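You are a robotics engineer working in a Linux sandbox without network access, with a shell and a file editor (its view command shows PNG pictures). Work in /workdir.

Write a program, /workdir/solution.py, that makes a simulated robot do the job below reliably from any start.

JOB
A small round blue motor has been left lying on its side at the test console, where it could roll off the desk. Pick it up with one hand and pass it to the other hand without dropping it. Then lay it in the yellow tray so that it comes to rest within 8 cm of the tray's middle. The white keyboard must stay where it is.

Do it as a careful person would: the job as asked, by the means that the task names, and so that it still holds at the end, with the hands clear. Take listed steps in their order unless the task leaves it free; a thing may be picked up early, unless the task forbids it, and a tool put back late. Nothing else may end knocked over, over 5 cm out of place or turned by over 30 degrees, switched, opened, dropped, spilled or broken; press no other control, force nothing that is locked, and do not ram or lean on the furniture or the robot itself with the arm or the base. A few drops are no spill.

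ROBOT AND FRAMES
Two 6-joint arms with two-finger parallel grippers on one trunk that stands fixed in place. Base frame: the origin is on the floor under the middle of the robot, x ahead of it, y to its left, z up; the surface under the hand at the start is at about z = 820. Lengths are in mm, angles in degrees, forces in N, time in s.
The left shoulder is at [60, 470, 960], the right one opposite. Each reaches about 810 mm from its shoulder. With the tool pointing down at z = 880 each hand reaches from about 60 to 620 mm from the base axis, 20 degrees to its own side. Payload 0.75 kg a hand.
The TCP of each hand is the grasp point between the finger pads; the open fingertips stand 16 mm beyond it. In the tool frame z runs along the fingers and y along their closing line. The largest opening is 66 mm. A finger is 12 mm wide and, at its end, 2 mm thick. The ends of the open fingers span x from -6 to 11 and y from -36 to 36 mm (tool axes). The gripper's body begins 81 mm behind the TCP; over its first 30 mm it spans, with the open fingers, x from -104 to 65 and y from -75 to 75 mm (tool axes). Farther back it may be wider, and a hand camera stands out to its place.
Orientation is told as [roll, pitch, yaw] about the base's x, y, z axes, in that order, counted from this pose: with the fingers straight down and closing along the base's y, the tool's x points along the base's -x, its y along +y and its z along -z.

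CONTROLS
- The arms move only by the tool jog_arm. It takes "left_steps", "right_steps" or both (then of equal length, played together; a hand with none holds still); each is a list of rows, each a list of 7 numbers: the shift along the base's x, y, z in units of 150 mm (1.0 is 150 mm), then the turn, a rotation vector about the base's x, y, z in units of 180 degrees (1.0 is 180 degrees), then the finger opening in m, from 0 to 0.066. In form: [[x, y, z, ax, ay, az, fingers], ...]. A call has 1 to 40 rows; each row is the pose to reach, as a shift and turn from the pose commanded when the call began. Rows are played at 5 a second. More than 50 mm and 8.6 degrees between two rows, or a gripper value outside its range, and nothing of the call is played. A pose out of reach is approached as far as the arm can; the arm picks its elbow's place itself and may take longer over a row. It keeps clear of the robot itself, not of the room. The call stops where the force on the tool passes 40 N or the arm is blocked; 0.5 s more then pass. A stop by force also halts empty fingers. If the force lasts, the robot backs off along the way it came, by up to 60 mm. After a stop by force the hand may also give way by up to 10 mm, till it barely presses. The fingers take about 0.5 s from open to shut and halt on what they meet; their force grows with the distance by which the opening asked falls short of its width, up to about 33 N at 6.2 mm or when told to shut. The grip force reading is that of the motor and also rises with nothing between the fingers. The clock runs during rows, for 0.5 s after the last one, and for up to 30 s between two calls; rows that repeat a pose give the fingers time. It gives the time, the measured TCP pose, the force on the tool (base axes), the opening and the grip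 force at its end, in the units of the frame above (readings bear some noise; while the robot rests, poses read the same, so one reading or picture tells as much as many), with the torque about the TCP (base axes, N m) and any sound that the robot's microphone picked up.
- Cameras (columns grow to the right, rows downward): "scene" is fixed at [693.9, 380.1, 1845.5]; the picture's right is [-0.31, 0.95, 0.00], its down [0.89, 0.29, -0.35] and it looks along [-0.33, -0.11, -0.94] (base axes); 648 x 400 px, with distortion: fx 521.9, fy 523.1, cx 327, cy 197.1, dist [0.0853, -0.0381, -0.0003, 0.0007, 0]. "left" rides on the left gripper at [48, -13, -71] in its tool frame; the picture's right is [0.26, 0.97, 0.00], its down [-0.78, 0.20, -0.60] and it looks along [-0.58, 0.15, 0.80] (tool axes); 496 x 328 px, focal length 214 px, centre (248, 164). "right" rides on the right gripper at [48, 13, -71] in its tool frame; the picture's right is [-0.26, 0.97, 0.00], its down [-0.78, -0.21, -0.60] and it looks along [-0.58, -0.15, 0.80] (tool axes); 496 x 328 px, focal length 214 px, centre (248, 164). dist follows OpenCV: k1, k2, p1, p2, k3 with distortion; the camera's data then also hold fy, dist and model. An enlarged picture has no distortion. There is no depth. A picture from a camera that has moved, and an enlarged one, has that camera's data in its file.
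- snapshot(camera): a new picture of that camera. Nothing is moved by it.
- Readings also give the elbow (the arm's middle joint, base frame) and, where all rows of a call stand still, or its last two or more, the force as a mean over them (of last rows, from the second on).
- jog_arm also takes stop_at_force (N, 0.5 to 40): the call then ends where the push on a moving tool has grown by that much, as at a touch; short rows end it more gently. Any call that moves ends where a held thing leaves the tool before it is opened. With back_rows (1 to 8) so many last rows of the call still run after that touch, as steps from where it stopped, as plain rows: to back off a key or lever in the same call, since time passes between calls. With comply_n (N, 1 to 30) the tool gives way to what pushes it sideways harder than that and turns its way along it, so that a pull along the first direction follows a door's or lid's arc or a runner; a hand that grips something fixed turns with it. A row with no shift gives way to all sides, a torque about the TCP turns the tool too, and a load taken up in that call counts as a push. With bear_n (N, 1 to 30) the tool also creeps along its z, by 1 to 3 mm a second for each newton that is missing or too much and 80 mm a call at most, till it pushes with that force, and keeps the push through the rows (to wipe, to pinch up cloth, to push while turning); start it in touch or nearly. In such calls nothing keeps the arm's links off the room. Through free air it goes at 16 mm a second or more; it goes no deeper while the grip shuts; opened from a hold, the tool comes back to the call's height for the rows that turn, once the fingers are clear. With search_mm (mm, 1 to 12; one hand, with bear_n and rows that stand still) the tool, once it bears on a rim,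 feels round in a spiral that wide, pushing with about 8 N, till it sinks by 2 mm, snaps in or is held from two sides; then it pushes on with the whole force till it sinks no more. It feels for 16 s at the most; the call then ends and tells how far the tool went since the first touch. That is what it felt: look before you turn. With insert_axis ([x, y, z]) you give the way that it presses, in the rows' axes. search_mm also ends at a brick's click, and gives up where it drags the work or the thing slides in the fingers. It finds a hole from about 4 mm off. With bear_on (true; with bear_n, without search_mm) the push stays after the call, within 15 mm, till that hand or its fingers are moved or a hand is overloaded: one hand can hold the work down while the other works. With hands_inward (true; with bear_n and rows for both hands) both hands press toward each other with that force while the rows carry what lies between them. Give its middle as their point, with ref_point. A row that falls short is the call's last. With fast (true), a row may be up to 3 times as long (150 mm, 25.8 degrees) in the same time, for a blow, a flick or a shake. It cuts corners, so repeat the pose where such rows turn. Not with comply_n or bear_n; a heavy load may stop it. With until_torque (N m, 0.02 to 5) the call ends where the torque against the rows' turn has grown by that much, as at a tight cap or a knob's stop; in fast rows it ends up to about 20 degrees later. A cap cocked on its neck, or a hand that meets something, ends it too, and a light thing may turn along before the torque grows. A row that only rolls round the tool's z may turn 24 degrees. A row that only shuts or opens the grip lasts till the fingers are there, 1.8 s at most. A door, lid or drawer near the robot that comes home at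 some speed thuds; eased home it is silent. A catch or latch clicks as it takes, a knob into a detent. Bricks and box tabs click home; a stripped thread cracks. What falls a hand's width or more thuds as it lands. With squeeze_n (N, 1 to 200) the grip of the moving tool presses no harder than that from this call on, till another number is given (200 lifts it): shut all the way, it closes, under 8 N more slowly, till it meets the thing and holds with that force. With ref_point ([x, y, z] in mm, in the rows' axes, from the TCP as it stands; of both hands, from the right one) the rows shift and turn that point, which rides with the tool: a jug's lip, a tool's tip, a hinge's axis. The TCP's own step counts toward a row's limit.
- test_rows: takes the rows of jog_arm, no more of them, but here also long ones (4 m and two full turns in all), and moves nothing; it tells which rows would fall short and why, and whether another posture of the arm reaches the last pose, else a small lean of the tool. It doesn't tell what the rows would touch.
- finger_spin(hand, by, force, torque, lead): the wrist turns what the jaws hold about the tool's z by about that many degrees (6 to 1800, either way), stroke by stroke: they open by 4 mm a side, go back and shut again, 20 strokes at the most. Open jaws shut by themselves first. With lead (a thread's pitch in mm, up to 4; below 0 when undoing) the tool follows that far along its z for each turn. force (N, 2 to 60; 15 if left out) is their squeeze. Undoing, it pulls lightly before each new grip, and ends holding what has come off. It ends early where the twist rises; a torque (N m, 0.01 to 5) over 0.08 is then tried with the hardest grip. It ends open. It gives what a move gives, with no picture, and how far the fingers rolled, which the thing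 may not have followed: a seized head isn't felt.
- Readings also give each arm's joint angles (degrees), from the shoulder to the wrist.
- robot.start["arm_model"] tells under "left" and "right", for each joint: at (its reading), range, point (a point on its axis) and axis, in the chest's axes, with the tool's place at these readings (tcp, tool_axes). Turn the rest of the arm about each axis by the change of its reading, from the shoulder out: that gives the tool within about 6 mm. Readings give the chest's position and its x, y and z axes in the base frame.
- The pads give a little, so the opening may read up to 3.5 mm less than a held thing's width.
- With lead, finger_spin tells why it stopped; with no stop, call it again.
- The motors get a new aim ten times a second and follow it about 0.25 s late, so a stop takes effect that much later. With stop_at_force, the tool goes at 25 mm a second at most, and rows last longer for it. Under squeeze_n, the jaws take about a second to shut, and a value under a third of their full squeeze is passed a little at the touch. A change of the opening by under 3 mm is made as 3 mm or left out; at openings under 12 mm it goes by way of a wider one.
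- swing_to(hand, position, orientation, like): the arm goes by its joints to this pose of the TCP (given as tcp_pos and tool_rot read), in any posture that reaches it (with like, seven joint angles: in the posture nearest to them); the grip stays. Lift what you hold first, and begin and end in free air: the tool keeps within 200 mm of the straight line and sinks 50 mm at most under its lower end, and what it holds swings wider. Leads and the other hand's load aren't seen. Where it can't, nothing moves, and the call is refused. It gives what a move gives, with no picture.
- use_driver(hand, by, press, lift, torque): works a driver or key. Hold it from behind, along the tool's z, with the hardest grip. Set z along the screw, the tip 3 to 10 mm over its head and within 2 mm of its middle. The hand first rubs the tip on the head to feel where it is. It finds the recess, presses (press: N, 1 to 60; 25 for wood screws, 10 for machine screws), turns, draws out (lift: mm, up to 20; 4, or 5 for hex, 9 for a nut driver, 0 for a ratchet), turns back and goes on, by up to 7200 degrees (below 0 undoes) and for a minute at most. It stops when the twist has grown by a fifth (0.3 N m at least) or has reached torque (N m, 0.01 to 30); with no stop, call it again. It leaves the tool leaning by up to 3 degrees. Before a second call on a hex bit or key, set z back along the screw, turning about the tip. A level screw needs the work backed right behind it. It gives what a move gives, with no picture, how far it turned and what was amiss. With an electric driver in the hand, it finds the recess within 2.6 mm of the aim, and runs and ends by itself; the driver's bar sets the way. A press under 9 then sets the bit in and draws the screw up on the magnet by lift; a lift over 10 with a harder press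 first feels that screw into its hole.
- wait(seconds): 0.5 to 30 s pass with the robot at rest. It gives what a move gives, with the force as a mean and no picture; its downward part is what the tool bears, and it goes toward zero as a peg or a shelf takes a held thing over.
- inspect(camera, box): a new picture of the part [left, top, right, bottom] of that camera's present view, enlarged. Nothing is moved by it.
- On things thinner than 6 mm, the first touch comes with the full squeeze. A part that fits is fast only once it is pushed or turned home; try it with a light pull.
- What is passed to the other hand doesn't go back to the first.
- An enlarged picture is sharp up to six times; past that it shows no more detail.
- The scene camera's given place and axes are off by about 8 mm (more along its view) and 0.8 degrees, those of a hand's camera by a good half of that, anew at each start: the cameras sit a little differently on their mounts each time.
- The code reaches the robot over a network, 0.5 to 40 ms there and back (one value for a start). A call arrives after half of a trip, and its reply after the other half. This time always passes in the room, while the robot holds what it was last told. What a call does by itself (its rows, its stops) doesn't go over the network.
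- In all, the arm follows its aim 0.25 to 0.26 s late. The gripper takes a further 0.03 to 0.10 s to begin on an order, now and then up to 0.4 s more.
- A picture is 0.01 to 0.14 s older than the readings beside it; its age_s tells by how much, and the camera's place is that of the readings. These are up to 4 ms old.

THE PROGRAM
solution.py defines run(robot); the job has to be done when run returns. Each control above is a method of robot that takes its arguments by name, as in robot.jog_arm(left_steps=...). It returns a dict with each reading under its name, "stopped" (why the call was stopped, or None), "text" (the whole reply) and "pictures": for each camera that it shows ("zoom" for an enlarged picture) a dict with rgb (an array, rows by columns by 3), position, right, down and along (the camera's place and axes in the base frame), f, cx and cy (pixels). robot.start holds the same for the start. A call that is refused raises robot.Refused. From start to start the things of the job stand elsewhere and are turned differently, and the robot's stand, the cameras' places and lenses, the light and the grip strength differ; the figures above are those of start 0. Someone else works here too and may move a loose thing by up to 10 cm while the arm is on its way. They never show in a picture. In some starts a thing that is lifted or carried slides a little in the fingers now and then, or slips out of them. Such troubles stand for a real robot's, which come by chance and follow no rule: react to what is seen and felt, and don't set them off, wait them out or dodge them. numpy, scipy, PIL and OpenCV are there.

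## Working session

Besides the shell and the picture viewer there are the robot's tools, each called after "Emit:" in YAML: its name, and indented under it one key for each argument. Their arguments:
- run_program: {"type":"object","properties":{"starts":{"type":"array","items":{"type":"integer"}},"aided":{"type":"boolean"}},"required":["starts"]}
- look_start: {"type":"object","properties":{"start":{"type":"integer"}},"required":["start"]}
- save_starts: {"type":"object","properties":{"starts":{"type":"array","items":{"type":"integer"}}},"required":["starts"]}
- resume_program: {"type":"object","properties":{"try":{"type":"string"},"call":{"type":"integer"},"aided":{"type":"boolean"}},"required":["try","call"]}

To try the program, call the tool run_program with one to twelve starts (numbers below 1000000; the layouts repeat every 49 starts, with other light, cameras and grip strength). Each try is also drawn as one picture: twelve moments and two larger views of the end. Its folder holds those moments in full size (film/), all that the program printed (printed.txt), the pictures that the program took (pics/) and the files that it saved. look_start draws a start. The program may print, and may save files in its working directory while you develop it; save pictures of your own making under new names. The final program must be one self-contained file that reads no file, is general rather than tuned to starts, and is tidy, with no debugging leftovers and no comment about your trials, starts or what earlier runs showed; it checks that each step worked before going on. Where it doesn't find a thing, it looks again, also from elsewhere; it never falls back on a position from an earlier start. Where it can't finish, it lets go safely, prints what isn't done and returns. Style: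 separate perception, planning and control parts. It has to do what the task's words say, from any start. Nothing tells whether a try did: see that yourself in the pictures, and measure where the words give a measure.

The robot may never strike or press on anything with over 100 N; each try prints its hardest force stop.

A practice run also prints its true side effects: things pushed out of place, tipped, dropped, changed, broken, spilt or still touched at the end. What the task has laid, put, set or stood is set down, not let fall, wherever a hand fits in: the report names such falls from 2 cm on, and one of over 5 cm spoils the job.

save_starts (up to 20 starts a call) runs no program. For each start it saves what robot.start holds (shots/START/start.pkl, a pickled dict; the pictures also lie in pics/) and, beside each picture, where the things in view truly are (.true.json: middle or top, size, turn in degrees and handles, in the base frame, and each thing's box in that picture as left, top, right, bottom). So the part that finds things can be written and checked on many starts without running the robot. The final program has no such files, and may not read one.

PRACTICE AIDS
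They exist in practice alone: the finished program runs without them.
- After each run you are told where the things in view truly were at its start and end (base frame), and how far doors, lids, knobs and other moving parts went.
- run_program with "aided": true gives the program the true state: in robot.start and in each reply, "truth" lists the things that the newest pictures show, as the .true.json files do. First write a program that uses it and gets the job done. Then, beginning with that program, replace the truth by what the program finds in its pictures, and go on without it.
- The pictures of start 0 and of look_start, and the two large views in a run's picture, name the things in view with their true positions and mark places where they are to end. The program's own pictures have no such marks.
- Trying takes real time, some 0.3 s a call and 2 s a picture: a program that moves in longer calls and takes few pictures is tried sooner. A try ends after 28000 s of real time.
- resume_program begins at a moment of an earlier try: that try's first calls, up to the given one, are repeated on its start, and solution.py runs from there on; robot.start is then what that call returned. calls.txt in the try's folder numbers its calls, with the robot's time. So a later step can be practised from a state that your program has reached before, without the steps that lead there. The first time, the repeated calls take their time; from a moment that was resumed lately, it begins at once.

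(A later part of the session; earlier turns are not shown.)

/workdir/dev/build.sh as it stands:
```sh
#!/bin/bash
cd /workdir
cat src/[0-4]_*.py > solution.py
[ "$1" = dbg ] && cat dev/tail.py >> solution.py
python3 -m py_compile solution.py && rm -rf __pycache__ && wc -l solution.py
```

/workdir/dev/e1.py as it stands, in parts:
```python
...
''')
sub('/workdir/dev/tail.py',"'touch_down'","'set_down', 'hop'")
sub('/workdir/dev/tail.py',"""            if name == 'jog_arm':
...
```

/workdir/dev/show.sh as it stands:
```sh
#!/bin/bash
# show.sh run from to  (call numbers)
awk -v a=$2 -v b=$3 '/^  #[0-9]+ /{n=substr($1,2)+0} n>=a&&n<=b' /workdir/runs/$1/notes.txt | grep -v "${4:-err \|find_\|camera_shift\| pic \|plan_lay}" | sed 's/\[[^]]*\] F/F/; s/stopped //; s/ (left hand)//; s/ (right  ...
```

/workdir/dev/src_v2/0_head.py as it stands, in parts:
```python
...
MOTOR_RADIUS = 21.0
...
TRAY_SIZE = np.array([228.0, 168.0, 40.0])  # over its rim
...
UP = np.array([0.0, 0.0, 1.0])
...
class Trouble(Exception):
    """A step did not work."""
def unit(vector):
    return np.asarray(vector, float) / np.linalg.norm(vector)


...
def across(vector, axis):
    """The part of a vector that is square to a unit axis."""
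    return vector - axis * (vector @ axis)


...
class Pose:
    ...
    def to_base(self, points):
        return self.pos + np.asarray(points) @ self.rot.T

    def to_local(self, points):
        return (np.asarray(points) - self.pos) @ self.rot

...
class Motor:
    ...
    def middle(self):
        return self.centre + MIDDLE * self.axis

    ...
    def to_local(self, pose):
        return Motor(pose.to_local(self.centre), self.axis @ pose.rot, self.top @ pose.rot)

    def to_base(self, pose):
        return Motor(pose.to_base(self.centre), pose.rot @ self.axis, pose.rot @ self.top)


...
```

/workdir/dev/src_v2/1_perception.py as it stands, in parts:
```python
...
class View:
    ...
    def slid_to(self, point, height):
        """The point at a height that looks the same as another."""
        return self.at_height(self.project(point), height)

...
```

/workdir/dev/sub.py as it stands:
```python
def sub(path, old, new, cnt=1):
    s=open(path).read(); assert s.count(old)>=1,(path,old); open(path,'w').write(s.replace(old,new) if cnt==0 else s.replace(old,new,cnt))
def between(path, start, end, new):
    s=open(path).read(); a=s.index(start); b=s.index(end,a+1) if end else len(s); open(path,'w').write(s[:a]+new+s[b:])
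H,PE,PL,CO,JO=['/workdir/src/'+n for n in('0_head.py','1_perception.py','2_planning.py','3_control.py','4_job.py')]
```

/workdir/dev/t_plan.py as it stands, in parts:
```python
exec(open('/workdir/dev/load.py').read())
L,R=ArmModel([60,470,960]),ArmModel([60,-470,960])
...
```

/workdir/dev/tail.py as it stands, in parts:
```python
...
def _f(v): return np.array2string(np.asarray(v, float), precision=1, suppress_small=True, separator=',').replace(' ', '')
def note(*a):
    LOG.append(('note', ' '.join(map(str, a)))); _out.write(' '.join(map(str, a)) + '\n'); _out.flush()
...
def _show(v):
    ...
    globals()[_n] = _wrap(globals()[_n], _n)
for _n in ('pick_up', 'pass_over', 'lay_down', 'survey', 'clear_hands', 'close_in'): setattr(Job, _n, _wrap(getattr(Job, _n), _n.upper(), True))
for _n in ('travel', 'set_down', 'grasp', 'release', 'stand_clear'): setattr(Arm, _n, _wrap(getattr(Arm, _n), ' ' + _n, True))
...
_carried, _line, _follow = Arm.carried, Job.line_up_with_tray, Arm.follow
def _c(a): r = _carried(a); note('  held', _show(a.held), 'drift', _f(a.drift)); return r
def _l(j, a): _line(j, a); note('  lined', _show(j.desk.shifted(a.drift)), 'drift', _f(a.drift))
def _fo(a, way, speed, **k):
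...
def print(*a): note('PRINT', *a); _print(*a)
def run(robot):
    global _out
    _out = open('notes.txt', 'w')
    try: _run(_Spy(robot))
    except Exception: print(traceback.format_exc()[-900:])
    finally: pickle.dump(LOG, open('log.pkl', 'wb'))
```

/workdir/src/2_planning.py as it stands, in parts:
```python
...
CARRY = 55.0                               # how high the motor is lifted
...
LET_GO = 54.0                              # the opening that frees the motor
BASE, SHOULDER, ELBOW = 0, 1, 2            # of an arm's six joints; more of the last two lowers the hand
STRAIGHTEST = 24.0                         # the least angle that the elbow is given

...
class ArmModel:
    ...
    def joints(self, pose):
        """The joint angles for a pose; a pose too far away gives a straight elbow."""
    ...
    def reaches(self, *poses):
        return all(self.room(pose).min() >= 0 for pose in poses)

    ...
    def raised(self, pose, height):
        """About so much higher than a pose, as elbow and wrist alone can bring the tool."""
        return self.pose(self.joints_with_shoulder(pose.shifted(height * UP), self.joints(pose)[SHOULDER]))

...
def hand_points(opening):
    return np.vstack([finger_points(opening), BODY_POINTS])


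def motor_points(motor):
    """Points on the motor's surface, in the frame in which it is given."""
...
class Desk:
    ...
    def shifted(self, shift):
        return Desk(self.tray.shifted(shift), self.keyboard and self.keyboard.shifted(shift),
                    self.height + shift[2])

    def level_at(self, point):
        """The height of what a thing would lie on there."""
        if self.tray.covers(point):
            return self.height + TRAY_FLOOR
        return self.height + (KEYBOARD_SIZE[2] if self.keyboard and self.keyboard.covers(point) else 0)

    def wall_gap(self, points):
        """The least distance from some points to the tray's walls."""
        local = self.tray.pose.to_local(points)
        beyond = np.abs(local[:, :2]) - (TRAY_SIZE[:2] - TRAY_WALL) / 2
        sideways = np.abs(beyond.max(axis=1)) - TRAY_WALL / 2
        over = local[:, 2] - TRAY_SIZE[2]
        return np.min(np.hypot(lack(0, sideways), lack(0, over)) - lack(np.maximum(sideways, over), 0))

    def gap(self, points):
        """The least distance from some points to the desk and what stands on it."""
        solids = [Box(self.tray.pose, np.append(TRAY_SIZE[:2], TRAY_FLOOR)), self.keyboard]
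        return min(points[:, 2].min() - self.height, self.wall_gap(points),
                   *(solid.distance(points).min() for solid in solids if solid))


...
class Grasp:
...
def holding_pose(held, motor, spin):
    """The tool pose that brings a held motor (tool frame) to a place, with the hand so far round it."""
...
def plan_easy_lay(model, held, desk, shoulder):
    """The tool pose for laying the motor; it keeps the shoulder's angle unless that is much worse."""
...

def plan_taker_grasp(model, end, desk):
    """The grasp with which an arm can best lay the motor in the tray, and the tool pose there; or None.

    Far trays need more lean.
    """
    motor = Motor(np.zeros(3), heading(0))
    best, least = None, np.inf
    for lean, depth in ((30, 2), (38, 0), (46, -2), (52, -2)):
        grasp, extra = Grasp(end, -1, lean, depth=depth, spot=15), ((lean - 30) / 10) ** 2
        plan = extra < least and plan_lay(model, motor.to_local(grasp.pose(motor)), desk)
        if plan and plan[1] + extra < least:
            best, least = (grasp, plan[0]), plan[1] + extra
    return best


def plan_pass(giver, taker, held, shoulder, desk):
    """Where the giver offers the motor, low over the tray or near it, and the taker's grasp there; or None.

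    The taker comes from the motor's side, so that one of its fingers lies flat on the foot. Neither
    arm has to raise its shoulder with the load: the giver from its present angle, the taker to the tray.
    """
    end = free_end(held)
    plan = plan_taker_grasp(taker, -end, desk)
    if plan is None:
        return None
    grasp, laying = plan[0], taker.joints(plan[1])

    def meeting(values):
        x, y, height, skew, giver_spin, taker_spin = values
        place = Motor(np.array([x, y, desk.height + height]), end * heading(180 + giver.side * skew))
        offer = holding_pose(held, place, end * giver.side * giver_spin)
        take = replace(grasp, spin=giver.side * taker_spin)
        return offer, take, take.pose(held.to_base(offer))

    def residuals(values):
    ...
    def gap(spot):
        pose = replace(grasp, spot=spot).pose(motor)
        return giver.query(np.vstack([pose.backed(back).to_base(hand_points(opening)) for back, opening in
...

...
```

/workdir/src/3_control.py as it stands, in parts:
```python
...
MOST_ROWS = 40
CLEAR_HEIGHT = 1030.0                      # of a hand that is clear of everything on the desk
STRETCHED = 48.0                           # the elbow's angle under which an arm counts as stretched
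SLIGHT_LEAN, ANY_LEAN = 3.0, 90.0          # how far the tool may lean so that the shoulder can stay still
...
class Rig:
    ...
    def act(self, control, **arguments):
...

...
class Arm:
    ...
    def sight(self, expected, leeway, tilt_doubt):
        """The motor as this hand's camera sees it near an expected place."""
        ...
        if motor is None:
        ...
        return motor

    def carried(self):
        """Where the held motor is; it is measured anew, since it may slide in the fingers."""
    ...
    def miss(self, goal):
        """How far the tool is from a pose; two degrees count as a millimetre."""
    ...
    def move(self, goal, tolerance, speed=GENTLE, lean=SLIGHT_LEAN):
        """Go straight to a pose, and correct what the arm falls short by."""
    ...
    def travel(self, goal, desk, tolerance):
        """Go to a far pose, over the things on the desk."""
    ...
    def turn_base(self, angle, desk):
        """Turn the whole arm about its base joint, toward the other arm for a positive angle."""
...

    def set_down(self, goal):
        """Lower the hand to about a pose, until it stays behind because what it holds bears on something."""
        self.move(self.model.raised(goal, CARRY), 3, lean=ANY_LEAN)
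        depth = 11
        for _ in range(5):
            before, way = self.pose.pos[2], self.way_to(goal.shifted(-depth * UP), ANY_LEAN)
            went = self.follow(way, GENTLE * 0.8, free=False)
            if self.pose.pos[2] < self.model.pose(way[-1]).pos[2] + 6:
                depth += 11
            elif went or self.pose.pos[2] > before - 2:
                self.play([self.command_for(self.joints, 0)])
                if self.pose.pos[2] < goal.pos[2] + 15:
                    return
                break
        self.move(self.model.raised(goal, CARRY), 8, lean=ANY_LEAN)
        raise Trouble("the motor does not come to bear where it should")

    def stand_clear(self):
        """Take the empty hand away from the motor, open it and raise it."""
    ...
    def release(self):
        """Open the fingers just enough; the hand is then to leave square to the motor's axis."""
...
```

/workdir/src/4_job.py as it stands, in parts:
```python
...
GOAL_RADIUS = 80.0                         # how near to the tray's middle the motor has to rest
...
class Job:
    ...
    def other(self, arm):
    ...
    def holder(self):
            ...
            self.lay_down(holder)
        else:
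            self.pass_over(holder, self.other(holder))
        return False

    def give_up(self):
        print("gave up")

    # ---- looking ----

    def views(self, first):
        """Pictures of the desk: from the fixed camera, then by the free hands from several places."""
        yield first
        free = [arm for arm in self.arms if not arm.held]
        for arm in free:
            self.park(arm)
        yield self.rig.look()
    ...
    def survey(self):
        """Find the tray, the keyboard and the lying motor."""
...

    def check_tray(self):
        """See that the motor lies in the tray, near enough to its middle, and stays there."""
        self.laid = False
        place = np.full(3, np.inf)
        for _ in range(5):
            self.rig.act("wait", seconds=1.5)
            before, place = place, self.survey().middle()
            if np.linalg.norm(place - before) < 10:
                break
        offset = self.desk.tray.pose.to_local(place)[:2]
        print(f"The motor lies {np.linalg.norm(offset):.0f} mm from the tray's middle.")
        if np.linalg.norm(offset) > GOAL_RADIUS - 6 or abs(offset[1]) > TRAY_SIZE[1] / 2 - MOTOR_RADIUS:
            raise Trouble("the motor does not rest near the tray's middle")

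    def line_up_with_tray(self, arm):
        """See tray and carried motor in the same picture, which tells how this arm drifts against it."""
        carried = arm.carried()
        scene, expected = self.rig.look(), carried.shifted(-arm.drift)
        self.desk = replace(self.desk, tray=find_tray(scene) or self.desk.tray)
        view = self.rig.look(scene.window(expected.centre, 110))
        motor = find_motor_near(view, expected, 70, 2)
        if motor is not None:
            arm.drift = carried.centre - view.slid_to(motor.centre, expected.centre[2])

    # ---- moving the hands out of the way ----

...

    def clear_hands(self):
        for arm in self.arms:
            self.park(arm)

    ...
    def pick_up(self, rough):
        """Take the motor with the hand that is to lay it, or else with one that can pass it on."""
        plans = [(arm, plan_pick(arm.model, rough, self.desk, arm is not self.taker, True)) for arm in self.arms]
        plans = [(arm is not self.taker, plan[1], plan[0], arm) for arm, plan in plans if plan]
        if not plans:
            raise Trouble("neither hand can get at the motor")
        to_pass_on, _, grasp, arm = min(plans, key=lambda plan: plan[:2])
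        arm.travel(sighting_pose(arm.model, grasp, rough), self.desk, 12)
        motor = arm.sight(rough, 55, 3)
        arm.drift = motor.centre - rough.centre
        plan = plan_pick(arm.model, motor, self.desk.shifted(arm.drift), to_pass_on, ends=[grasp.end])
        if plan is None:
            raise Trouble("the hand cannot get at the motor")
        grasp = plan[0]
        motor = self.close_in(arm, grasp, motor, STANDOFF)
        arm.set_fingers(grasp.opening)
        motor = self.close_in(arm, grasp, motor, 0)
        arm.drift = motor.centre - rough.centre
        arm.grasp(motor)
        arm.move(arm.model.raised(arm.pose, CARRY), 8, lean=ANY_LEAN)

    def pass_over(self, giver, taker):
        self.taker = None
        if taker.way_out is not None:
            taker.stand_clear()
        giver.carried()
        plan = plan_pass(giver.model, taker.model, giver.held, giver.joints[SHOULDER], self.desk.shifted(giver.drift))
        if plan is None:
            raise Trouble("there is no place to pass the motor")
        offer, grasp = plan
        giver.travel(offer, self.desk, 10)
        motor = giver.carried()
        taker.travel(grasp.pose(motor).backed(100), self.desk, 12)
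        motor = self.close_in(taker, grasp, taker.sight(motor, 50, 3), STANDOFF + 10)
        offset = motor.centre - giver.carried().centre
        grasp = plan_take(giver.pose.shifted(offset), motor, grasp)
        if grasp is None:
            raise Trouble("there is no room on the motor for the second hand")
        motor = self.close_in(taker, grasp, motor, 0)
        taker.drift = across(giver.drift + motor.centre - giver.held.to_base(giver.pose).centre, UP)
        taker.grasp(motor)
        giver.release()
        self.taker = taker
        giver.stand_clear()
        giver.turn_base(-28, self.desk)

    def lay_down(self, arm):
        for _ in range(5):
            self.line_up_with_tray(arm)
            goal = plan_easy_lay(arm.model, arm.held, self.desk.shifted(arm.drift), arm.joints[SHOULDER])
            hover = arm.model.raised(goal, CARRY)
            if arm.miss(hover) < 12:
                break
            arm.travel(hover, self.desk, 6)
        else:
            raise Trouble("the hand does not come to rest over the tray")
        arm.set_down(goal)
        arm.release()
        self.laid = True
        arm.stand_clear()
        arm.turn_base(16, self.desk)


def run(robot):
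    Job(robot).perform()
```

Emit:
run_program:
  starts: [7,25,35,3,2]
  aided: true

```text
start 7: the program ran to its end; ended at 117 s after 67 calls; force stops 1, the hardest at 40 N; side effects: none; picture: runs/021_start7/film.png
truly, at the start (base frame, mm): small motor middle [669.0, 261.0, 863.0], turned -90.0 degrees; hold tray middle [603.0, 36.0, 840.0], turned -167.0 degrees; keyboard middle [690.0, 407.0, 833.0], turned -94.0 degrees; blue pliers handle middle [531.0, -250.0, 828.0], turned to 0.0 degrees (shut 0.0, open 16.0); crimping pliers middle [553.0, -226.0, 828.0], turned 82.0 degrees; mouse middle [530.0, 697.0, 836.0], turned -90.0 degrees
truly, at the end (base frame, mm): small motor middle [589.0, 31.0, 847.0], turned -137.0 degrees; hold tray middle [603.0, 36.0, 840.0], turned -167.0 degrees; keyboard middle [690.0, 407.0, 833.0], turned -94.0 degrees; enter key middle [668.0, 350.0, 841.0], slid to -0.0 (shut 0.0, open 4.0); console emergency stop middle [954.0, 335.0, 915.0], slid to 0.0 (shut 0.0, open 8.0); stop button middle [965.0, 400.0, 896.0], slid to -0.0 (shut 0.0, open 4.0); start button middle [965.0, 455.0, 896.0], slid to -0.0 (shut 0.0, open 4.0); faster button middle [965.0, 510.0, 896.0], slid to -0.0 (shut 0.0, open 4.0); slower button middle [965.0, 565.0, 896.0], slid to -0.0 (shut 0.0, open 4.0); console enable switch middle [961.0, 640.0, 903.0], turned to 90.0 degrees (shut 0.0, open 90.0); mouse middle [530.0, 697.0, 836.0], turned -90.0 degrees
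truly, parts that move: blue pliers handle turns from 0 (shut) to 16 (open) degrees: 0 at the start, 0 to 0 on the way, 0 at the end; enter key slides from 0 (shut) to 4 (open) mm: -0 at the start, -0 to -0 on the way, -0 at the end; start button slides from 0 (shut) to 4 (open) mm: -0 at the start, -0 to -0 on the way, -0 at the end; faster button slides from 0 (shut) to 4 (open) mm: -0 at the start, -0 to -0 on the way, -0 at the end; slower button slides from 0 (shut) to 4 (open) mm: -0 at the start, -0 to -0 on the way, -0 at the end; console enable switch turns from 0 (shut) to 90 (open) degrees: 90 at the start, 90 to 90 on the way, 90 at the end; console emergency stop slides from 0 (shut) to 8 (open) mm: 0 at the start, 0 to 0 on the way, 0 at the end; stop button slides from 0 (shut) to 4 (open) mm: -0 at the start, -0 to -0 on the way, -0 at the end
The motor lies 19 mm from the tray's middle.
Done: the motor has been picked up, passed and laid in the tray.

start 25: the program ran to its end; ended at 111 s after 60 calls; force stops 0; side effects: none; picture: runs/021_start25/film.png
truly, at the start (base frame, mm): small motor middle [642.0, 284.0, 863.0], turned -90.0 degrees; hold tray middle [607.0, 55.0, 840.0], turned 81.0 degrees; keyboard middle [663.0, 430.0, 833.0], turned -94.0 degrees; mouse middle [503.0, 720.0, 836.0], turned -90.0 degrees; blue pliers handle middle [504.0, -227.0, 828.0], turned to 0.0 degrees (shut 0.0, open 16.0); crimping pliers middle [526.0, -203.0, 828.0], turned 82.0 degrees
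truly, at the end (base frame, mm): small motor middle [594.0, 30.0, 847.0], turned -143.0 degrees; hold tray middle [607.0, 55.0, 840.0], turned 81.0 degrees; keyboard middle [663.0, 430.0, 833.0], turned -94.0 degrees; enter key middle [641.0, 373.0, 841.0], slid to -0.0 (shut 0.0, open 4.0); console emergency stop middle [904.0, 335.0, 915.0], slid to 0.0 (shut 0.0, open 8.0); stop button middle [915.0, 400.0, 896.0], slid to -0.0 (shut 0.0, open 4.0); start button middle [915.0, 455.0, 896.0], slid to -0.0 (shut 0.0, open 4.0); faster button middle [915.0, 510.0, 896.0], slid to -0.0 (shut 0.0, open 4.0); slower button middle [915.0, 565.0, 896.0], slid to -0.0 (shut 0.0, open 4.0); console enable switch middle [911.0, 640.0, 903.0], turned to 90.0 degrees (shut 0.0, open 90.0); mouse middle [503.0, 720.0, 836.0], turned -90.0 degrees; crimping pliers middle [526.0, -203.0, 828.0], turned 82.0 degrees; monitor middle [1100.0, 367.0, 1152.0], turned -90.0 degrees; blue pliers handle middle [504.0, -227.0, 828.0], turned to 0.0 degrees (shut 0.0, open 16.0)
truly, parts that move: blue pliers handle turns from 0 (shut) to 16 (open) degrees: 0 at the start, 0 to 0 on the way, 0 at the end; enter key slides from 0 (shut) to 4 (open) mm: -0 at the start, -0 to -0 on the way, -0 at the end; console emergency stop slides from 0 (shut) to 8 (open) mm: 0 at the start, 0 to 0 on the way, 0 at the end; stop button slides from 0 (shut) to 4 (open) mm: -0 at the start, -0 to -0 on the way, -0 at the end; start button slides from 0 (shut) to 4 (open) mm: -0 at the start, -0 to -0 on the way, -0 at the end; faster button slides from 0 (shut) to 4 (open) mm: -0 at the start, -0 to -0 on the way, -0 at the end; slower button slides from 0 (shut) to 4 (open) mm: -0 at the start, -0 to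 -0 on the way, -0 at the end; console enable switch turns from 0 (shut) to 90 (open) degrees: 90 at the start, 90 to 90 on the way, 90 at the end
The motor lies 25 mm from the tray's middle.
Done: the motor has been picked up, passed and laid in the tray.

start 35: the program ran to its end; ended at 100 s after 58 calls; force stops 1, the hardest at 40 N; side effects: none; picture: runs/021_start35/film.png
truly, at the start (base frame, mm): small motor middle [715.0, 234.0, 863.0], turned -90.0 degrees; hold tray middle [570.0, 11.0, 840.0], turned -75.0 degrees; keyboard middle [736.0, 380.0, 833.0], turned -94.0 degrees; mouse middle [576.0, 670.0, 836.0], turned -90.0 degrees; blue pliers handle middle [577.0, -277.0, 828.0], turned to 0.0 degrees (shut 0.0, open 16.0); crimping pliers middle [599.0, -253.0, 828.0], turned 82.0 degrees
truly, at the end (base frame, mm): small motor middle [567.0, 6.0, 847.0], turned -142.0 degrees; hold tray middle [570.0, 11.0, 840.0], turned -75.0 degrees; keyboard middle [736.0, 380.0, 833.0], turned -94.0 degrees; enter key middle [714.0, 323.0, 841.0], slid to -0.0 (shut 0.0, open 4.0); start button middle [965.0, 405.0, 896.0], slid to -0.0 (shut 0.0, open 4.0); mouse middle [576.0, 670.0, 836.0], turned -90.0 degrees
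truly, parts that move: blue pliers handle turns from 0 (shut) to 16 (open) degrees: 0 at the start, 0 to 0 on the way, 0 at the end; enter key slides from 0 (shut) to 4 (open) mm: -0 at the start, -0 to -0 on the way, -0 at the end; slower button slides from 0 (shut) to 4 (open) mm: -0 at the start, -0 to -0 on the way, -0 at the end; console enable switch turns from 0 (shut) to 90 (open) degrees: 90 at the start, 90 to 90 on the way, 90 at the end; console emergency stop slides from 0 (shut) to 8 (open) mm: 0 at the start, 0 to 0 on the way, 0 at the end; stop button slides from 0 (shut) to 4 (open) mm: -0 at the start, -0 to -0 on the way, -0 at the end; faster button slides from 0 (shut) to 4 (open) mm: -0 at the start, -0 to -0 on the way, -0 at the end; start button slides from 0 (shut) to 4 (open) mm: -0 at the start, -0 to -0 on the way, -0 at the end
The motor lies 5 mm from the tray's middle.
Done: the motor has been picked up, passed and laid in the tray.

start 3: the program ran to its end; ended at 109 s after 64 calls; force stops 0; side effects: none; picture: runs/021_start3/film.png
truly, at the start (base frame, mm): small motor middle [610.0, 284.0, 863.0], turned -90.0 degrees; hold tray middle [608.0, 39.0, 840.0], turned 11.0 degrees; keyboard middle [631.0, 430.0, 833.0], turned -94.0 degrees; blue pliers handle middle [472.0, -227.0, 828.0], turned to 0.0 degrees (shut 0.0, open 16.0); crimping pliers middle [494.0, -203.0, 828.0], turned 82.0 degrees
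truly, at the end (base frame, mm): small motor middle [593.0, 23.0, 847.0], turned -131.0 degrees; hold tray middle [608.0, 39.0, 840.0], turned 11.0 degrees; keyboard middle [631.0, 430.0, 833.0], turned -94.0 degrees; enter key middle [609.0, 373.0, 841.0], slid to -0.0 (shut 0.0, open 4.0); console emergency stop middle [854.0, 335.0, 915.0], slid to 0.0 (shut 0.0, open 8.0); stop button middle [864.0, 400.0, 896.0], slid to -0.0 (shut 0.0, open 4.0); start button middle [864.0, 455.0, 896.0], slid to -0.0 (shut 0.0, open 4.0); faster button middle [864.0, 510.0, 896.0], slid to -0.0 (shut 0.0, open 4.0); slower button middle [864.0, 565.0, 896.0], slid to -0.0 (shut 0.0, open 4.0); console enable switch middle [861.0, 640.0, 903.0], turned to 90.0 degrees (shut 0.0, open 90.0); monitor middle [1050.0, 368.0, 1152.0], turned -90.0 degrees; crimping pliers middle [494.0, -203.0, 828.0], turned 82.0 degrees; blue pliers handle middle [472.0, -227.0, 828.0], turned to 0.0 degrees (shut 0.0, open 16.0)
truly, parts that move: blue pliers handle turns from 0 (shut) to 16 (open) degrees: 0 at the start, 0 to 0 on the way, 0 at the end; enter key slides from 0 (shut) to 4 (open) mm: -0 at the start, -0 to -0 on the way, -0 at the end; console emergency stop slides from 0 (shut) to 8 (open) mm: 0 at the start, 0 to 0 on the way, 0 at the end; stop button slides from 0 (shut) to 4 (open) mm: -0 at the start, -0 to -0 on the way, -0 at the end; start button slides from 0 (shut) to 4 (open) mm: -0 at the start, -0 to -0 on the way, -0 at the end; faster button slides from 0 (shut) to 4 (open) mm: -0 at the start, -0 to -0 on the way, -0 at the end; slower button slides from 0 (shut) to 4 (open) mm: -0 at the start, -0 to -0 on the way, -0 at the end; console enable switch turns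 from 0 (shut) to 90 (open) degrees: 90 at the start, 90 to 90 on the way, 90 at the end
The motor lies 19 mm from the tray's middle.
Done: the motor has been picked up, passed and laid in the tray.

start 2: the program ran to its end; ended at 98 s after 60 calls; force stops 0; side effects: none; picture: runs/021_start2/film.png
truly, at the start (base frame, mm): small motor middle [549.0, 234.0, 863.0], turned -90.0 degrees; hold tray middle [571.0, -11.0, 840.0], turned -16.0 degrees; keyboard middle [570.0, 380.0, 833.0], turned -94.0 degrees; mouse middle [410.0, 670.0, 836.0], turned -90.0 degrees; crimping pliers middle [433.0, -253.0, 828.0], turned 82.0 degrees; blue pliers handle middle [411.0, -277.0, 828.0], turned to 0.0 degrees (shut 0.0, open 16.0)
truly, at the end (base frame, mm): small motor middle [572.0, -9.0, 847.0], turned -125.0 degrees; hold tray middle [570.0, -10.0, 840.0], turned -16.0 degrees; keyboard middle [570.0, 380.0, 833.0], turned -94.0 degrees; console emergency stop middle [804.0, 285.0, 915.0], slid to 0.0 (shut 0.0, open 8.0); stop button middle [814.0, 350.0, 896.0], slid to -0.0 (shut 0.0, open 4.0); start button middle [814.0, 405.0, 896.0], slid to -0.0 (shut 0.0, open 4.0); enter key middle [548.0, 323.0, 841.0], slid to -0.0 (shut 0.0, open 4.0); faster button middle [814.0, 460.0, 896.0], slid to -0.0 (shut 0.0, open 4.0); slower button middle [814.0, 515.0, 896.0], slid to -0.0 (shut 0.0, open 4.0); console enable switch middle [811.0, 590.0, 903.0], turned to 90.0 degrees (shut 0.0, open 90.0); monitor middle [1000.0, 318.0, 1152.0], turned -90.0 degrees; crimping pliers middle [433.0, -253.0, 828.0], turned 82.0 degrees; blue pliers handle middle [411.0, -277.0, 828.0], turned to 0.0 degrees (shut 0.0, open 16.0);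 monitor cable middle [1043.0, 557.0, 940.0]
truly, parts that move: blue pliers handle turns from 0 (shut) to 16 (open) degrees: 0 at the start, 0 to 0 on the way, 0 at the end; enter key slides from 0 (shut) to 4 (open) mm: -0 at the start, -0 to -0 on the way, -0 at the end; console emergency stop slides from 0 (shut) to 8 (open) mm: 0 at the start, 0 to 0 on the way, 0 at the end; stop button slides from 0 (shut) to 4 (open) mm: -0 at the start, -0 to -0 on the way, -0 at the end; start button slides from 0 (shut) to 4 (open) mm: -0 at the start, -0 to -0 on the way, -0 at the end; faster button slides from 0 (shut) to 4 (open) mm: -0 at the start, -0 to -0 on the way, -0 at the end; slower button slides from 0 (shut) to 4 (open) mm: -0 at the start, -0 to -0 on the way, -0 at the end; console enable switch turns from 0 (shut) to 90 (open) degrees: 90 at the start, 90 to 90 on the way, 90 at the end
The motor lies 3 mm from the tray's middle.
Done: the motor has been picked up, passed and laid in the tray.
```

```bash
cd /workdir; W=150 dev/show.sh 021_start7 0 200 "find_\|camera_shift\| pic \|plan_lay\|held" | grep -v "n1 F" | cut -c1-135
```

```text
CLEAR_HANDS
 stand_clear left
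 stand_clear right
  #1 t1.0 r n0 [329.8,-127.7,988.] F[2.7,4.,0.7] w65.9 sh16.4 el81.9 
  #2 t2.9 r n7 [330.,-128.2,1027.7] F[6.,7.9,1.7] w65.9 sh16.4 el74.3 
     err [-0.1,-0.8,-2.3] dq [-0.01  0.03  0.4  -0.09 -0.19 -0.02] bias [0.   0.12] band [1.15 0.45] v 30.0
SURVEY
PICK_UP M([659.1,280.4,863.] yaw-89.6 tilt0.0)
  plan_pick -> (G(e1 a24 s8 d-2.6 w64 sp18.0) 7.99)
  plan_pick -> None
 travel left P([621.1,323.6,961.1] z[1.3,-4.1,-9.]) DB([595.6,44.3,820.] yaw13.0 up[0.,0.]) 12
  #4 t6.1 l n0 [311.7,733.4,1051.2] F[-2.7,-1.7,-4.2] w65.9 sh2.4 el88.8 
  #5 t13.1 l n32 [621.4,323.9,963.9] F[11.5,-2.4,2.4] w65.9 sh39.7 el52.0 
     err [0.3,0.3,2.8] dq [-0.04 -0.46  0.36  0.06 -0.42 -0.12] bias [-0.36  0.31] band [1.19 0.43] v 30.0
  plan_pick -> (G(e1 a25 s11 d-4.1 w63 sp18.0) 13.19)
CLOSE_IN left G(e1 a25 s11 d-4.1 w63 sp18.0) M([669.9,266.7,871.3] yaw-89.3 tilt3.0) 45.00
  #7 t17.0 l n15 [661.3,310.4,912.] F[-16.7,1.3,-4.6] w65.9 sh51.5 el41.3 
     err [-0.,0.,0.] dq [ 0.08  0.29 -0.68 -0.38  0.55  0.18] bias [-0.13 -0.29] band [1.17 0.41] v 10.0
  #9 t18.2 l n1 [661.5,310.3,912.2] F[9.8,-1.,1.9] w62.9 sh51.5 el41.2 
CLOSE_IN left G(e1 a25 s11 d-4.1 w63 sp18.0) M([669.6,269.7,870.8] yaw-89.8 tilt3.4) 0
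  #10 t21.1 l n11 [667.9,291.2,870.4] F[20.8,-3.4,0.5] w62.9 sh56.3 el40.4 
     err [-1.,-0.9,-2.] dq [ 0.06  0.06  0.26  0.13 -0.06 -0.17] bias [-0.1  -0.15] band [1.16 0.42] v 10.0
  #12 t22.8 l n5 [668.1,293.2,867.6] F[14.9,-1.7,0.] w62.9 sh56.3 el41.1 
     err [-0.8,-0.8,-2.] dq [ 0.07 -0.07  0.53  0.12 -0.36  0.15] bias [-0.1  0.1] band [1.16 0.22] v 10.0
  #14 t24.5 l n5 [669.,295.8,869.4] F[23.2,-3.6,0.7] w62.9 sh56.3 el40.7 
     err [-0.1,1.7,-1.7] dq [-0.08  0.05  0.14 -0.24 -0.06  0.18] bias [-0.1   0.14] band [1.16 0.25] v 10.0
 grasp left M([669.4,271.8,869.3] yaw-89.7 tilt4.0)
  #16 t25.5 l n1 [669.,295.6,869.2] F[15.4,-1.4,-0.4] w48.9 sh56.3 el40.8 
  #17 t26.6 l n1 [669.2,295.7,869.3] F[31.9,-3.2,2.2] w43.2 sh56.1 el41.2 
  #18 t27.5 l n1 [667.6,296.9,869.8] F[-4.9,0.4,-0.6] w42.9 sh56.1 el40.9 
  #19 t30.7 l n13 [667.7,297.5,934.9] F[-30.5,4.5,-6.7] w42.9 sh55.4 el29.8 
     err [-0.,0.6,10.1] dq [-0.1  -0.64 -0.56  0.1   0.61  0.13] bias [-0.1  -0.14] band [1.16 0.21] v 10.0
  #20 t32.4 l n6 [667.5,298.,920.6] F[19.5,-2.9,-1.1] w42.9 sh55.6 el32.0 
     err [-0.1,1.1,-4.2] dq [-0.09  0.18  0.39 -0.   -0.23 -0.36] bias [-0.1   0.02] band [1.16 0.21] v 10.0
PASS_OVER left right
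  plan_taker_grasp -> (G(e-1 a52 s0 d-2.0 w66 sp15) P([584.,41.7,865.] z[5.7,4.3,-7.]))
  plan_pass -> (P([597.9,61.8,932.4] z[0.6,-8.3,-5.5]) G(e-1 a52 s90 d-2.0 w66 sp15))
 travel left P([597.9,61.8,932.4] z[0.6,-8.3,-5.5]) DB([595.6,44.3,820.] yaw13.0 up[0.,0.]) 10
  #22 t37.9 l n21 [597.7,63.7,921.1] F[-10.1,4.4,-7.7] w42.9 sh56.2 el42.1 
     err [-0.3,1.9,-11.3] dq [-0.03  0.64  0.36 -0.63 -0.14  0.07] bias [-0.1   0.24] band [1.16 0.21] v 30.0
  #23 t39.7 l n6 [598.2,61.7,930.9] F[-1.8,0.7,-4.6] w42.9 sh56.1 el40.8 
     err [0.1,-0.,-1.4] dq [ 0.03 -0.04  0.34  0.06 -0.31 -0.49] bias [-0.1   0.51] band [1.16 0.24] v 10.0
 travel right P([535.8,-45.7,972.3] z[3.6,8.5,-3.9]) DB([595.6,44.3,820.] yaw13.0 up[0.,0.]) 12
  #25 t45.9 r n28 [537.,-47.,973.2] F[-2.5,-0.4,-2.1] w65.9 sh31.8 el84.1 
     err [1.2,-1.3,0.9] dq [-0.16 -0.05 -0.22 -0.82  0.06  0.81] bias [-0.04 -0.07] band [1.16 0.46] v 30.0
CLOSE_IN right G(e-1 a52 s90 d-2.0 w66 sp15) M([565.1,47.1,924.9] yaw-136.2 tilt2.0) 55.00
  #27 t49.9 r n15 [542.6,-9.,952.9] F[-13.1,-7.4,-1.8] w65.9 sh40.9 el70.1 
     err [-3.1,1.5,0.9] dq [ 0.23 -0.29  0.45  0.41  0.05 -0.41] bias [-0.27  0.28] band [1.18 0.52] v 10.0
  plan_take -> G(e-1 a52 s90 d-2.0 w66 sp14)
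CLOSE_IN right G(e-1 a52 s90 d-2.0 w66 sp14) M([567.8,46.7,925.1] yaw-138.3 tilt1.8) 0
  #30 t54.2 r n16 [563.7,36.8,929.3] F[-15.4,-10.6,0.] w65.9 sh51.6 el54.5 
     err [1.7,-0.8,1.2] dq [-0.16  0.1  -0.33 -0.05  0.13  0.  ] bias [-0.21  0.07] band [1.18 0.5 ] v 10.0
  #32 t56.5 r n7 [566.7,40.1,929.3] F[-6.5,-4.8,-0.9] w65.9 sh51.6 el54.5 
     err [0.4,1.4,2.7] dq [ 0.09  0.07 -0.65 -0.78  0.11  0.58] bias [-0.21 -0.24] band [1.18 0.63] v 10.0
  #33 t58.0 r n5 [565.3,38.6,925.7] F[-15.9,-10.6,-0.6] w65.9 sh51.6 el55.0 
     err [-1.,-0.2,-0.8] dq [ 0.02 -0.11  0.34  0.22  0.01 -0.17] bias [-0.21 -0.14] band [1.18 0.56] v 10.0
 grasp right M([571.7,46.5,924.1] yaw-142.5 tilt1.5)
  #35 t59.4 r n1 [566.1,39.4,928.3] F[-7.8,-5.1,0.6] w48.9 sh51.6 el54.8 
  #36 t60.1 r n1 [566.5,38.6,927.4] F[-7.5,-4.3,-0.5] w43.5 sh51.7 el54.7 
  #37 t60.8 r n1 [566.5,38.6,927.4] F[-6.7,-4.,-0.2] w43.5 sh51.7 el54.7 
 release left
  #38 t62.1 l n1 [599.,62.3,936.1] F[4.3,-1.9,-2.5] w43.2 sh56.1 el39.9 
  #39 t63.3 l n1 [599.1,61.8,936.9] F[3.,-1.3,-1.] w47.0 sh56.1 el39.9 
  #40 t64.0 l n1 [598.9,61.5,938.4] F[-15.3,7.3,-3.] w54.0 sh56.1 el39.7 
 stand_clear left
  #41 t66.5 l n10 [574.8,95.,972.] F[23.6,-8.9,2.8] w54.0 sh55.8 el32.7 
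     err [-0.5,0.3,-0.2] dq [-0.05 -0.54  1.23  0.36 -0.51 -0.19] bias [-0.1   1.09] band [1.16 0.29] v 15.0
  #42 t68.7 l n7 [573.,94.1,1041.4] F[10.7,-3.9,3.3] w65.9 sh56.0 el21.0 
     err [-1.6,-1.,12.4] dq [ 0.11  0.52 -3.27  0.02  1.17  1.51] bias [-0.1   0.61] band [1.16 0.24] v 30.0
 travel left P([689.4,378.9,1041.4] z[3.,-8.,-5.3]) DB([595.6,44.3,820.] yaw13.0 up[0.,0.]) 25
  #43 t73.3 l n20 [691.4,378.5,1028.9] F[30.1,4.2,-0.2] w65.9 sh58.4 el21.5 
     err [1.6,-0.4,-10.9] dq [ 0.03  2.25 -2.38  0.05  0.83  1.2 ] bias [-0.1  -0.14] band [1.16 0.41] v 30.0
LAY_DOWN right
  lined DB([598.9,41.2,820.] yaw12.9 up[0.,0.]) drift [2.5,-3.5,0.]
 travel right P([585.8,35.,913.4] z[4.6,5.1,-7.3]) DB([596.4,44.8,820.] yaw12.9 up[0.,0.]) 6
 climb
  #47 t79.3 r n17 [579.7,36.1,1014.2] F[-27.2,-25.6,-10.8] w43.2 sh53.2 el27.3 in row 17:  at 40 N 
     err [-1.3,0.6,-22.7] dq [-0.05  1.25  0.75  0.69  0.45 -0.83] bias [-0.21 -0.14] band [1.18 0.56] v 30.0
 climb
  #48 t80.1 r n0 [578.,37.,1014.] F[7.1,8.7,0.] w43.2 sh53.1 el27.7 
  #49 t81.6 r n5 [582.1,35.5,1021.7] F[-6.2,-5.5,-7.2] w43.2 sh53.3 el26.1 
     err [-2.4,1.7,-6.3] dq [ 0.09  0.16  0.55  0.68  0.03 -0.52] bias [-0.21 -0.04] band [1.18 0.59] v 30.0
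  #50 t84.3 r n10 [582.8,36.7,914.4] F[2.6,2.2,-2.4] w43.2 sh61.3 el27.1 
     err [-2.9,1.8,1.1] dq [ 0.18 -0.69  1.2   0.41 -0.56 -0.23] bias [-0.49  0.16] band [1.18 0.63] v 30.0
  lined DB([607.3,34.2,820.] yaw12.9 up[0.,0.]) drift [10.4,-10.6,0.]
 set_down right P([587.9,26.4,859.3] z[5.1,4.5,-7.3])
  #54 t88.7 r n10 [587.3,26.9,914.] F[-1.7,-2.5,-1.6] w43.2 sh61.4 el26.4 
     err [-0.9,0.2,-0.3] dq [-0.01 -0.07  0.11  0.35  0.11 -0.27] bias [-0.49  0.23] band [1.18 0.63] v 10.0
  #55 t92.7 r n17 [586.3,27.1,849.] F[-11.5,-9.7,-1.9] w43.2 sh61.3 el40.1 
     err [-1.3,1.,0.6] dq [ 0.07 -0.14  0.13  0.41  0.02 -0.17] bias [-0.49  0.23] band [1.18 0.63] v 8.0
  #56 t94.6 r n7 [587.4,28.4,849.8] F[-4.9,-3.3,4.9] w43.2 sh60.3 el42.8 
     err [0.3,2.8,12.3] dq [ 0.02 -0.99  0.07  0.87 -0.14 -0.55] bias [-0.49  0.23] band [1.18 0.63] v 8.0
  #57 t95.3 r n1 [587.6,28.5,850.3] F[22.,21.1,1.8] w43.2 sh60.1 el43.3 
 release right
  #58 t97.4 r n1 [587.3,28.1,850.1] F[-7.1,-7.7,-0.6] w43.5 sh60.1 el43.2 
  #59 t99.4 r n1 [587.4,28.,850.1] F[-6.3,-6.9,-1.2] w47.5 sh60.1 el43.2 
  #60 t101.2 r n1 [587.2,27.8,850.] F[-6.9,-6.8,-0.6] w54.3 sh60.1 el43.1 
 stand_clear right
  #61 t103.8 r n10 [590.2,31.2,899.2] F[0.2,1.2,-2.9] w54.3 sh60.8 el31.5 
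     err [0.2,-0.1,-5.6] dq [-0.1   0.59 -0.24  0.44 -0.02 -0.37] bias [-0.49  0.1 ] band [1.18 0.62] v 15.0
  #62 t107.6 r n16 [597.,38.,1015.1] F[-12.5,-17.4,-2.] w65.9 sh60.5 el24.8 
     err [1.1,-0.9,-3.4] dq [-0.18 -0.29  1.08 -0.16 -0.54  0.58] bias [-0.49  0.77] band [1.18 0.63] v 30.0
 travel right P([436.2,166.3,1015.1] z[8.4,4.2,-3.3]) DB([596.9,44.8,820.] yaw12.9 up[0.,0.]) 25
  #63 t111.2 r n15 [435.,169.4,1005.1] F[7.6,23.8,-2.1] w65.9 sh62.4 el22.3 
     err [-1.2,3.1,-10.] dq [ 0.09  1.95 -2.52  1.58  0.61 -1.69] bias [-0.49  0.77] band [1.18 0.63] v 30.0
SURVEY
SURVEY
PRINT The motor lies 19 mm from the tray's middle.
PRINT Done: the motor has been picked up, passed and laid in the tray.
```

```bash
cd /workdir && grep -B3 -A3 "40 N" runs/021_start35/notes.txt | cut -c1-170; for s in 2 3 25 35; do echo == $s; sed -n '/ set_down/,/ release/p' runs/021_start$s/notes.txt | cut -c1-150; done
```

```text
 climb
  #40 t71.9 r n16 [567.9,0.,967.5] [7.7,-36.7,30.9] F[17.3,15.,2.5] w43.6 g27.0 sh51.6 el33.4 
     err [-1.2,0.1,-0.7] dq [ 0.07 -0.18  0.4   0.   -0.03  0.33] bias [0.03 0.06] band [1.16 0.38] v 30.0
  #41 t73.6 r n8 [567.,-1.,909.2] [6.6,-31.9,32.] F[9.8,9.3,-0.4] w43.6 g27.0 sh56.8 el32.6 stopped in row 6 (right hand):  at 40 N (the readings are fr
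     err [-0.6,0.4,2.8] dq [-0.04 -0.13 -0.27  0.43  0.37 -0.37] bias [0.03 0.06] band [1.16 0.38] v 30.0
  #42 pic s right small [568.,-1.,905.] y-142.0 t86 hold  [570.,11.,840.] y-75.0 t0
  find_motor_near -> M([572.8,4.5,906.7] yaw-142.8 tilt3.1)
== 2
 set_down right P([568.2,-28.5,850.6] z[3.9,3.9,-8.3])
  #47 t73.5 r n6 [570.3,-26.9,906.8] [-6.7,-30.4,58.3] F[6.7,6.3,-0.9] w43.7 g20.6 sh52.2 el41.3 
     err [1.3,0.9,1.3] dq [ 0.    0.01 -0.09 -0.03 -0.43  0.18] bias [-0.29  0.02] band [1.18 0.47] v 10.0
  #48 t77.7 r n18 [569.1,-26.7,845.1] [-8.2,-34.7,59.1] F[-7.7,-6.9,-0.1] w43.7 g20.6 sh52.0 el55.5 
     err [1.3,2.2,5.3] dq [-0.01 -0.24 -0.29  0.46 -0.21 -0.29] bias [-0.29  0.02] band [1.18 0.47] v 8.0
  #49 t79.8 r n8 [571.5,-25.2,843.8] [-9.7,-37.4,59.7] F[3.1,3.1,3.1] w43.3 g20.1 sh51.3 el58.3 
     err [4.4,4.3,14.6] dq [ 0.04 -0.73 -0.71 -0.   -0.48  0.1 ] bias [-0.29  0.02] band [1.18 0.47] v 8.0
  #50 t80.5 r n1 [571.6,-25.1,843.9] [-9.6,-37.4,59.6] F[-6.9,-6.5,-0.7] w43.3 g20.0 sh51.3 el58.3 
 release right
== 3
 set_down right P([586.1,28.2,854.9] z[4.7,4.7,-7.5])
  #51 t82.8 r n8 [586.5,28.3,911.7] [-5.8,-40.9,53.7] F[-15.1,-14.8,-6.] w43.3 g29.7 sh62.5 el24.4 
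     err [-0.,-0.2,2.2] dq [-0.01  0.19 -0.85 -0.04  0.77  0.05] bias [ 0.13 -0.4 ] band [1.16 0.21] v 10.0
  #52 t86.9 r n18 [586.7,28.7,849.3] [-6.3,-42.9,54.] F[16.8,16.1,0.5] w43.3 g29.3 sh62.2 el37.9 
     err [0.9,0.8,5.3] dq [-0.01 -0.4   0.05  0.07 -0.24 -0.05] bias [ 0.13 -0.4 ] band [1.16 0.21] v 8.0
  #53 t89.1 r n8 [586.8,30.,848.7] [-6.6,-45.,54.] F[7.9,8.2,2.8] w43.3 g28.6 sh61.1 el41.2 
     err [1.5,2.6,15.5] dq [ 0.07 -1.21  0.07  0.03 -0.26  0.29] bias [ 0.13 -0.4 ] band [1.16 0.21] v 8.0
  #54 t89.8 r n1 [586.9,29.9,848.5] [-6.5,-45.,53.8] F[16.8,16.6,-1.6] w43.3 g28.6 sh61.0 el41.3 
 release right
== 25
 set_down right P([591.1,22.3,855.5] z[5.,4.3,-7.6])
  #47 t86.1 r n6 [594.,26.3,902.3] [2.1,-42.4,34.8] F[-2.5,-2.1,-6.] w43.7 g30.9 sh63.5 el24.8 
     err [-1.1,0.2,-1.5] dq [ 0.06 -0.15  0.5   0.02 -0.16 -0.01] bias [0.02 0.99] band [1.16 0.5 ] v 10.0
  #48 t89.6 r n15 [593.4,24.,851.5] [4.1,-42.1,35.] F[1.1,0.9,-3.9] w43.3 g30.3 sh63.8 el33.7 
     err [2.5,2.,7.] dq [-0.08  0.3  -1.64  0.34  0.66 -0.58] bias [0.02 0.99] band [1.16 0.5 ] v 8.0
  #49 t90.5 r n1 [593.5,24.2,854.6] [4.2,-42.,34.9] F[7.4,8.5,-3.6] w43.3 g29.4 sh63.8 el33.1 
 release right
== 35
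 set_down right P([564.5,0.9,852.] z[4.,4.,-8.3])
  #45 t75.7 r n0 [566.3,-1.5,908.2] [6.6,-31.6,32.] F[-13.6,-12.6,-7.6] w43.6 g26.8 sh56.8 el32.7 
  #46 t77.4 r n6 [563.8,0.9,904.7] [5.8,-31.7,34.6] F[10.6,8.9,-2.1] w43.6 g27.2 sh56.8 el33.3 
     err [-1.2,-0.4,-2.3] dq [-0.01 -0.01  0.32  0.19  0.06 -0.21] bias [0.03 0.28] band [1.16 0.31] v 10.0
  #47 t81.4 r n17 [567.,3.6,851.4] [6.5,-35.9,34.2] F[18.4,17.1,0.7] w43.4 g26.0 sh56.3 el46.1 
     err [2.7,2.9,10.3] dq [-0.03 -0.46 -0.6   0.32 -0.24 -0.44] bias [0.03 0.28] band [1.16 0.31] v 8.0
  #48 t82.1 r n1 [567.,3.6,851.5] [6.5,-35.9,34.1] F[-3.4,-2.7,-5.7] w43.4 g25.9 sh56.3 el46.1 
 release right
```

```bash
cd /workdir && cat > /tmp/e.py <<'E'
import sys; sys.path.insert(0,'/workdir/dev')
from sub import *
sub(PL,"STRAIGHTEST = 24.0 ","STRAIGHTEST = 26.0 ")
sub(CO,"CLEAR_HEIGHT = 1030.0 ","CLEAR_HEIGHT = 1000.0 ")
sub(CO,'''                depth += 11
''','''                depth += 7
''')
sub(CO,'''        depth = 11
        for _ in range(5):''','''        depth = 12
        for _ in range(6):''')
sub(PL,'''def plan_taker_grasp(''','''def plan_put_down(model, held, start, desk):
    """The nearest tool pose that sets the held motor down on something level, clear of the tray's walls."""
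    motor = held.to_base(start)
    points = np.vstack([motor_points(held), hand_points(LET_GO)])
    for x, y in sorted(itertools.product(range(-150, 151, 25), repeat=2), key=np.linalg.norm):
        centre = motor.centre + [x, y, 0]
        centre[2] = desk.level_at(centre) + MOTOR_RADIUS
        lying = Motor(centre, unit(across(motor.axis, UP)))
        pose = holding_pose(held, lying, 0)
        level = len({desk.level_at(point) for point in motor_points(lying)}) == 1
        if level and model.reaches(pose) and desk.wall_gap(pose.to_base(points)) > 10 and desk.gap(pose.to_base(points)) > -4:
            return pose
    raise Trouble("there is no place to put the motor down")


def plan_taker_grasp(''')
between(JO,'    def give_up(','    # ---- looking','''    def give_up(self):
        """Put down what is held, clear the hands and say what is not done."""
        for step in (self.put_down, self.put_down, self.clear_hands):
            try:
                step()
            except Trouble as trouble:
                print(f"Trouble: {trouble}.")
        missing = "laid" if self.taker else "passed to the other hand and laid"
        print(f"Not done: the motor has not been {missing} near the middle of the tray.")

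''')
between(JO,'    def check_tray(','    def line_up_with_tray(','''    def near_middle(self, motor, margin):
        """Whether a motor is between the tray's walls and, by a margin, near enough to its middle."""
        offset = self.desk.tray.pose.to_local(motor.middle())[:2]
        return np.linalg.norm(offset) < GOAL_RADIUS - margin and abs(offset[1]) < TRAY_SIZE[1] / 2 - MOTOR_RADIUS

    def check_tray(self):
        """See that the motor comes to rest in the tray, near enough to its middle."""
        self.laid = False
        motor = self.survey()
        for _ in range(5):
            self.rig.act("wait", seconds=2)
            before, motor = motor, self.survey()
            if np.linalg.norm(motor.centre - before.centre) < 10:
                break
        offset = np.linalg.norm((motor.middle() - self.desk.tray.pose.pos)[:2])
        print(f"The motor lies {offset:.0f} mm from the tray's middle.")
        if not self.near_middle(motor, 6):
            raise Trouble("the motor does not rest near the tray's middle")

''')
sub(JO,'''        motor = arm.sight(rough, 55, 3)
        arm.drift = motor.centre - rough.centre
''','''        motor = arm.sight(rough, 60, 3)
        known, arm.drift = arm.drift, motor.centre - rough.centre
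        if min(np.linalg.norm((arm.drift - usual) * [1, 1, 2.5]) for usual in (0, known)) > 48:
            raise Trouble("the motor is not where it was")
''')
sub(JO,'''        if plan is None:
            raise Trouble("there is no place to pass the motor")
''','''        if plan is None:
            self.put_down()
            raise Trouble("there is no place to pass the motor")
''')
sub(JO,'''        if grasp is None:
            raise Trouble("there is no room on the motor for the second hand")
''','''        if grasp is None:
            self.put_down()
            raise Trouble("there is no room on the motor for the second hand")
''')
between(JO,'    def lay_down(','def run(','''    def lay_down(self, arm):
        self.make_room(arm)
        for _ in range(6):
            self.line_up_with_tray(arm)
            goal = plan_easy_lay(arm.model, arm.held, self.desk.shifted(arm.drift), arm.joints[SHOULDER])
            hover = arm.model.raised(goal, CARRY)
            if arm.miss(hover) < 12:
                break
            arm.travel(hover, self.desk, 6)
        else:
            raise Trouble("the hand does not come to rest over the tray")
        arm.set_down(goal)
        if not self.near_middle(self.line_up_with_tray(arm), 12):
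            arm.lift()
            raise Trouble("the tray is not where it was")
        arm.release()
        self.laid = True
        arm.stand_clear()
        arm.turn_base(16, self.desk)

    def put_down(self):
        """Set the motor down close by, if a hand has it."""
        if arm := self.holder():
            self.make_room(arm)
            self.line_up_with_tray(arm)
            goal = plan_put_down(arm.model, arm.held, arm.pose, self.desk.shifted(arm.drift))
            arm.travel(arm.model.raised(goal, CARRY), self.desk, 6)
            arm.set_down(goal)
            arm.release()


''')
sub(JO,'''        giver.stand_clear()
        giver.turn_base(-28, self.desk)
''','')
sub(JO,'''        if taker.way_out is not None:
            taker.stand_clear()
''','''        self.make_room(giver)
''')
sub(JO,'''    def clear_hands(self):''','''    def make_room(self, holder):
        """Take the other hand away, if it is still close to the motor."""
        arm = self.other(holder)
        if arm.way_out is not None:
            arm.stand_clear()
            arm.turn_base(-28, self.desk)

    def clear_hands(self):''')
sub(JO,'''        arm.move(arm.model.raised(arm.pose, CARRY), 8, lean=ANY_LEAN)
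''','''        arm.lift()
''')
sub(JO,'''        """See tray and carried motor in the same picture, which tells how this arm drifts against it."""''',
'''        """See tray and carried motor together, which tells how this arm drifts; gives the motor as seen."""''')
sub(JO,'''            arm.drift = carried.centre - view.slid_to(motor.centre, expected.centre[2])
''','''            arm.drift = carried.centre - view.slid_to(motor.centre, expected.centre[2])
        return carried.shifted(-arm.drift)
''')
sub(CO,'''        self.move(self.model.raised(goal, CARRY), 8, lean=ANY_LEAN)
        raise''','''        self.lift()
        raise''')
sub(CO,'''    def set_down(''','''    def lift(self):
        self.move(self.model.raised(self.pose, CARRY), 12, lean=ANY_LEAN)

    def set_down(''')
sub('/workdir/dev/tail.py',"def _l(j, a): _line(j, a); note('  lined', _show(j.desk.shifted(a.drift)), 'drift', _f(a.drift))","def _l(j, a): r = _line(j, a); note('  lined', _show(j.desk.shifted(a.drift)), 'drift', _f(a.drift)); return r")
sub('/workdir/dev/tail.py',"'clear_hands', 'close_in')","'clear_hands', 'close_in', 'put_down')")
E
python3 /tmp/e.py && dev/build.sh dbg
```

```text
1467 solution.py
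```

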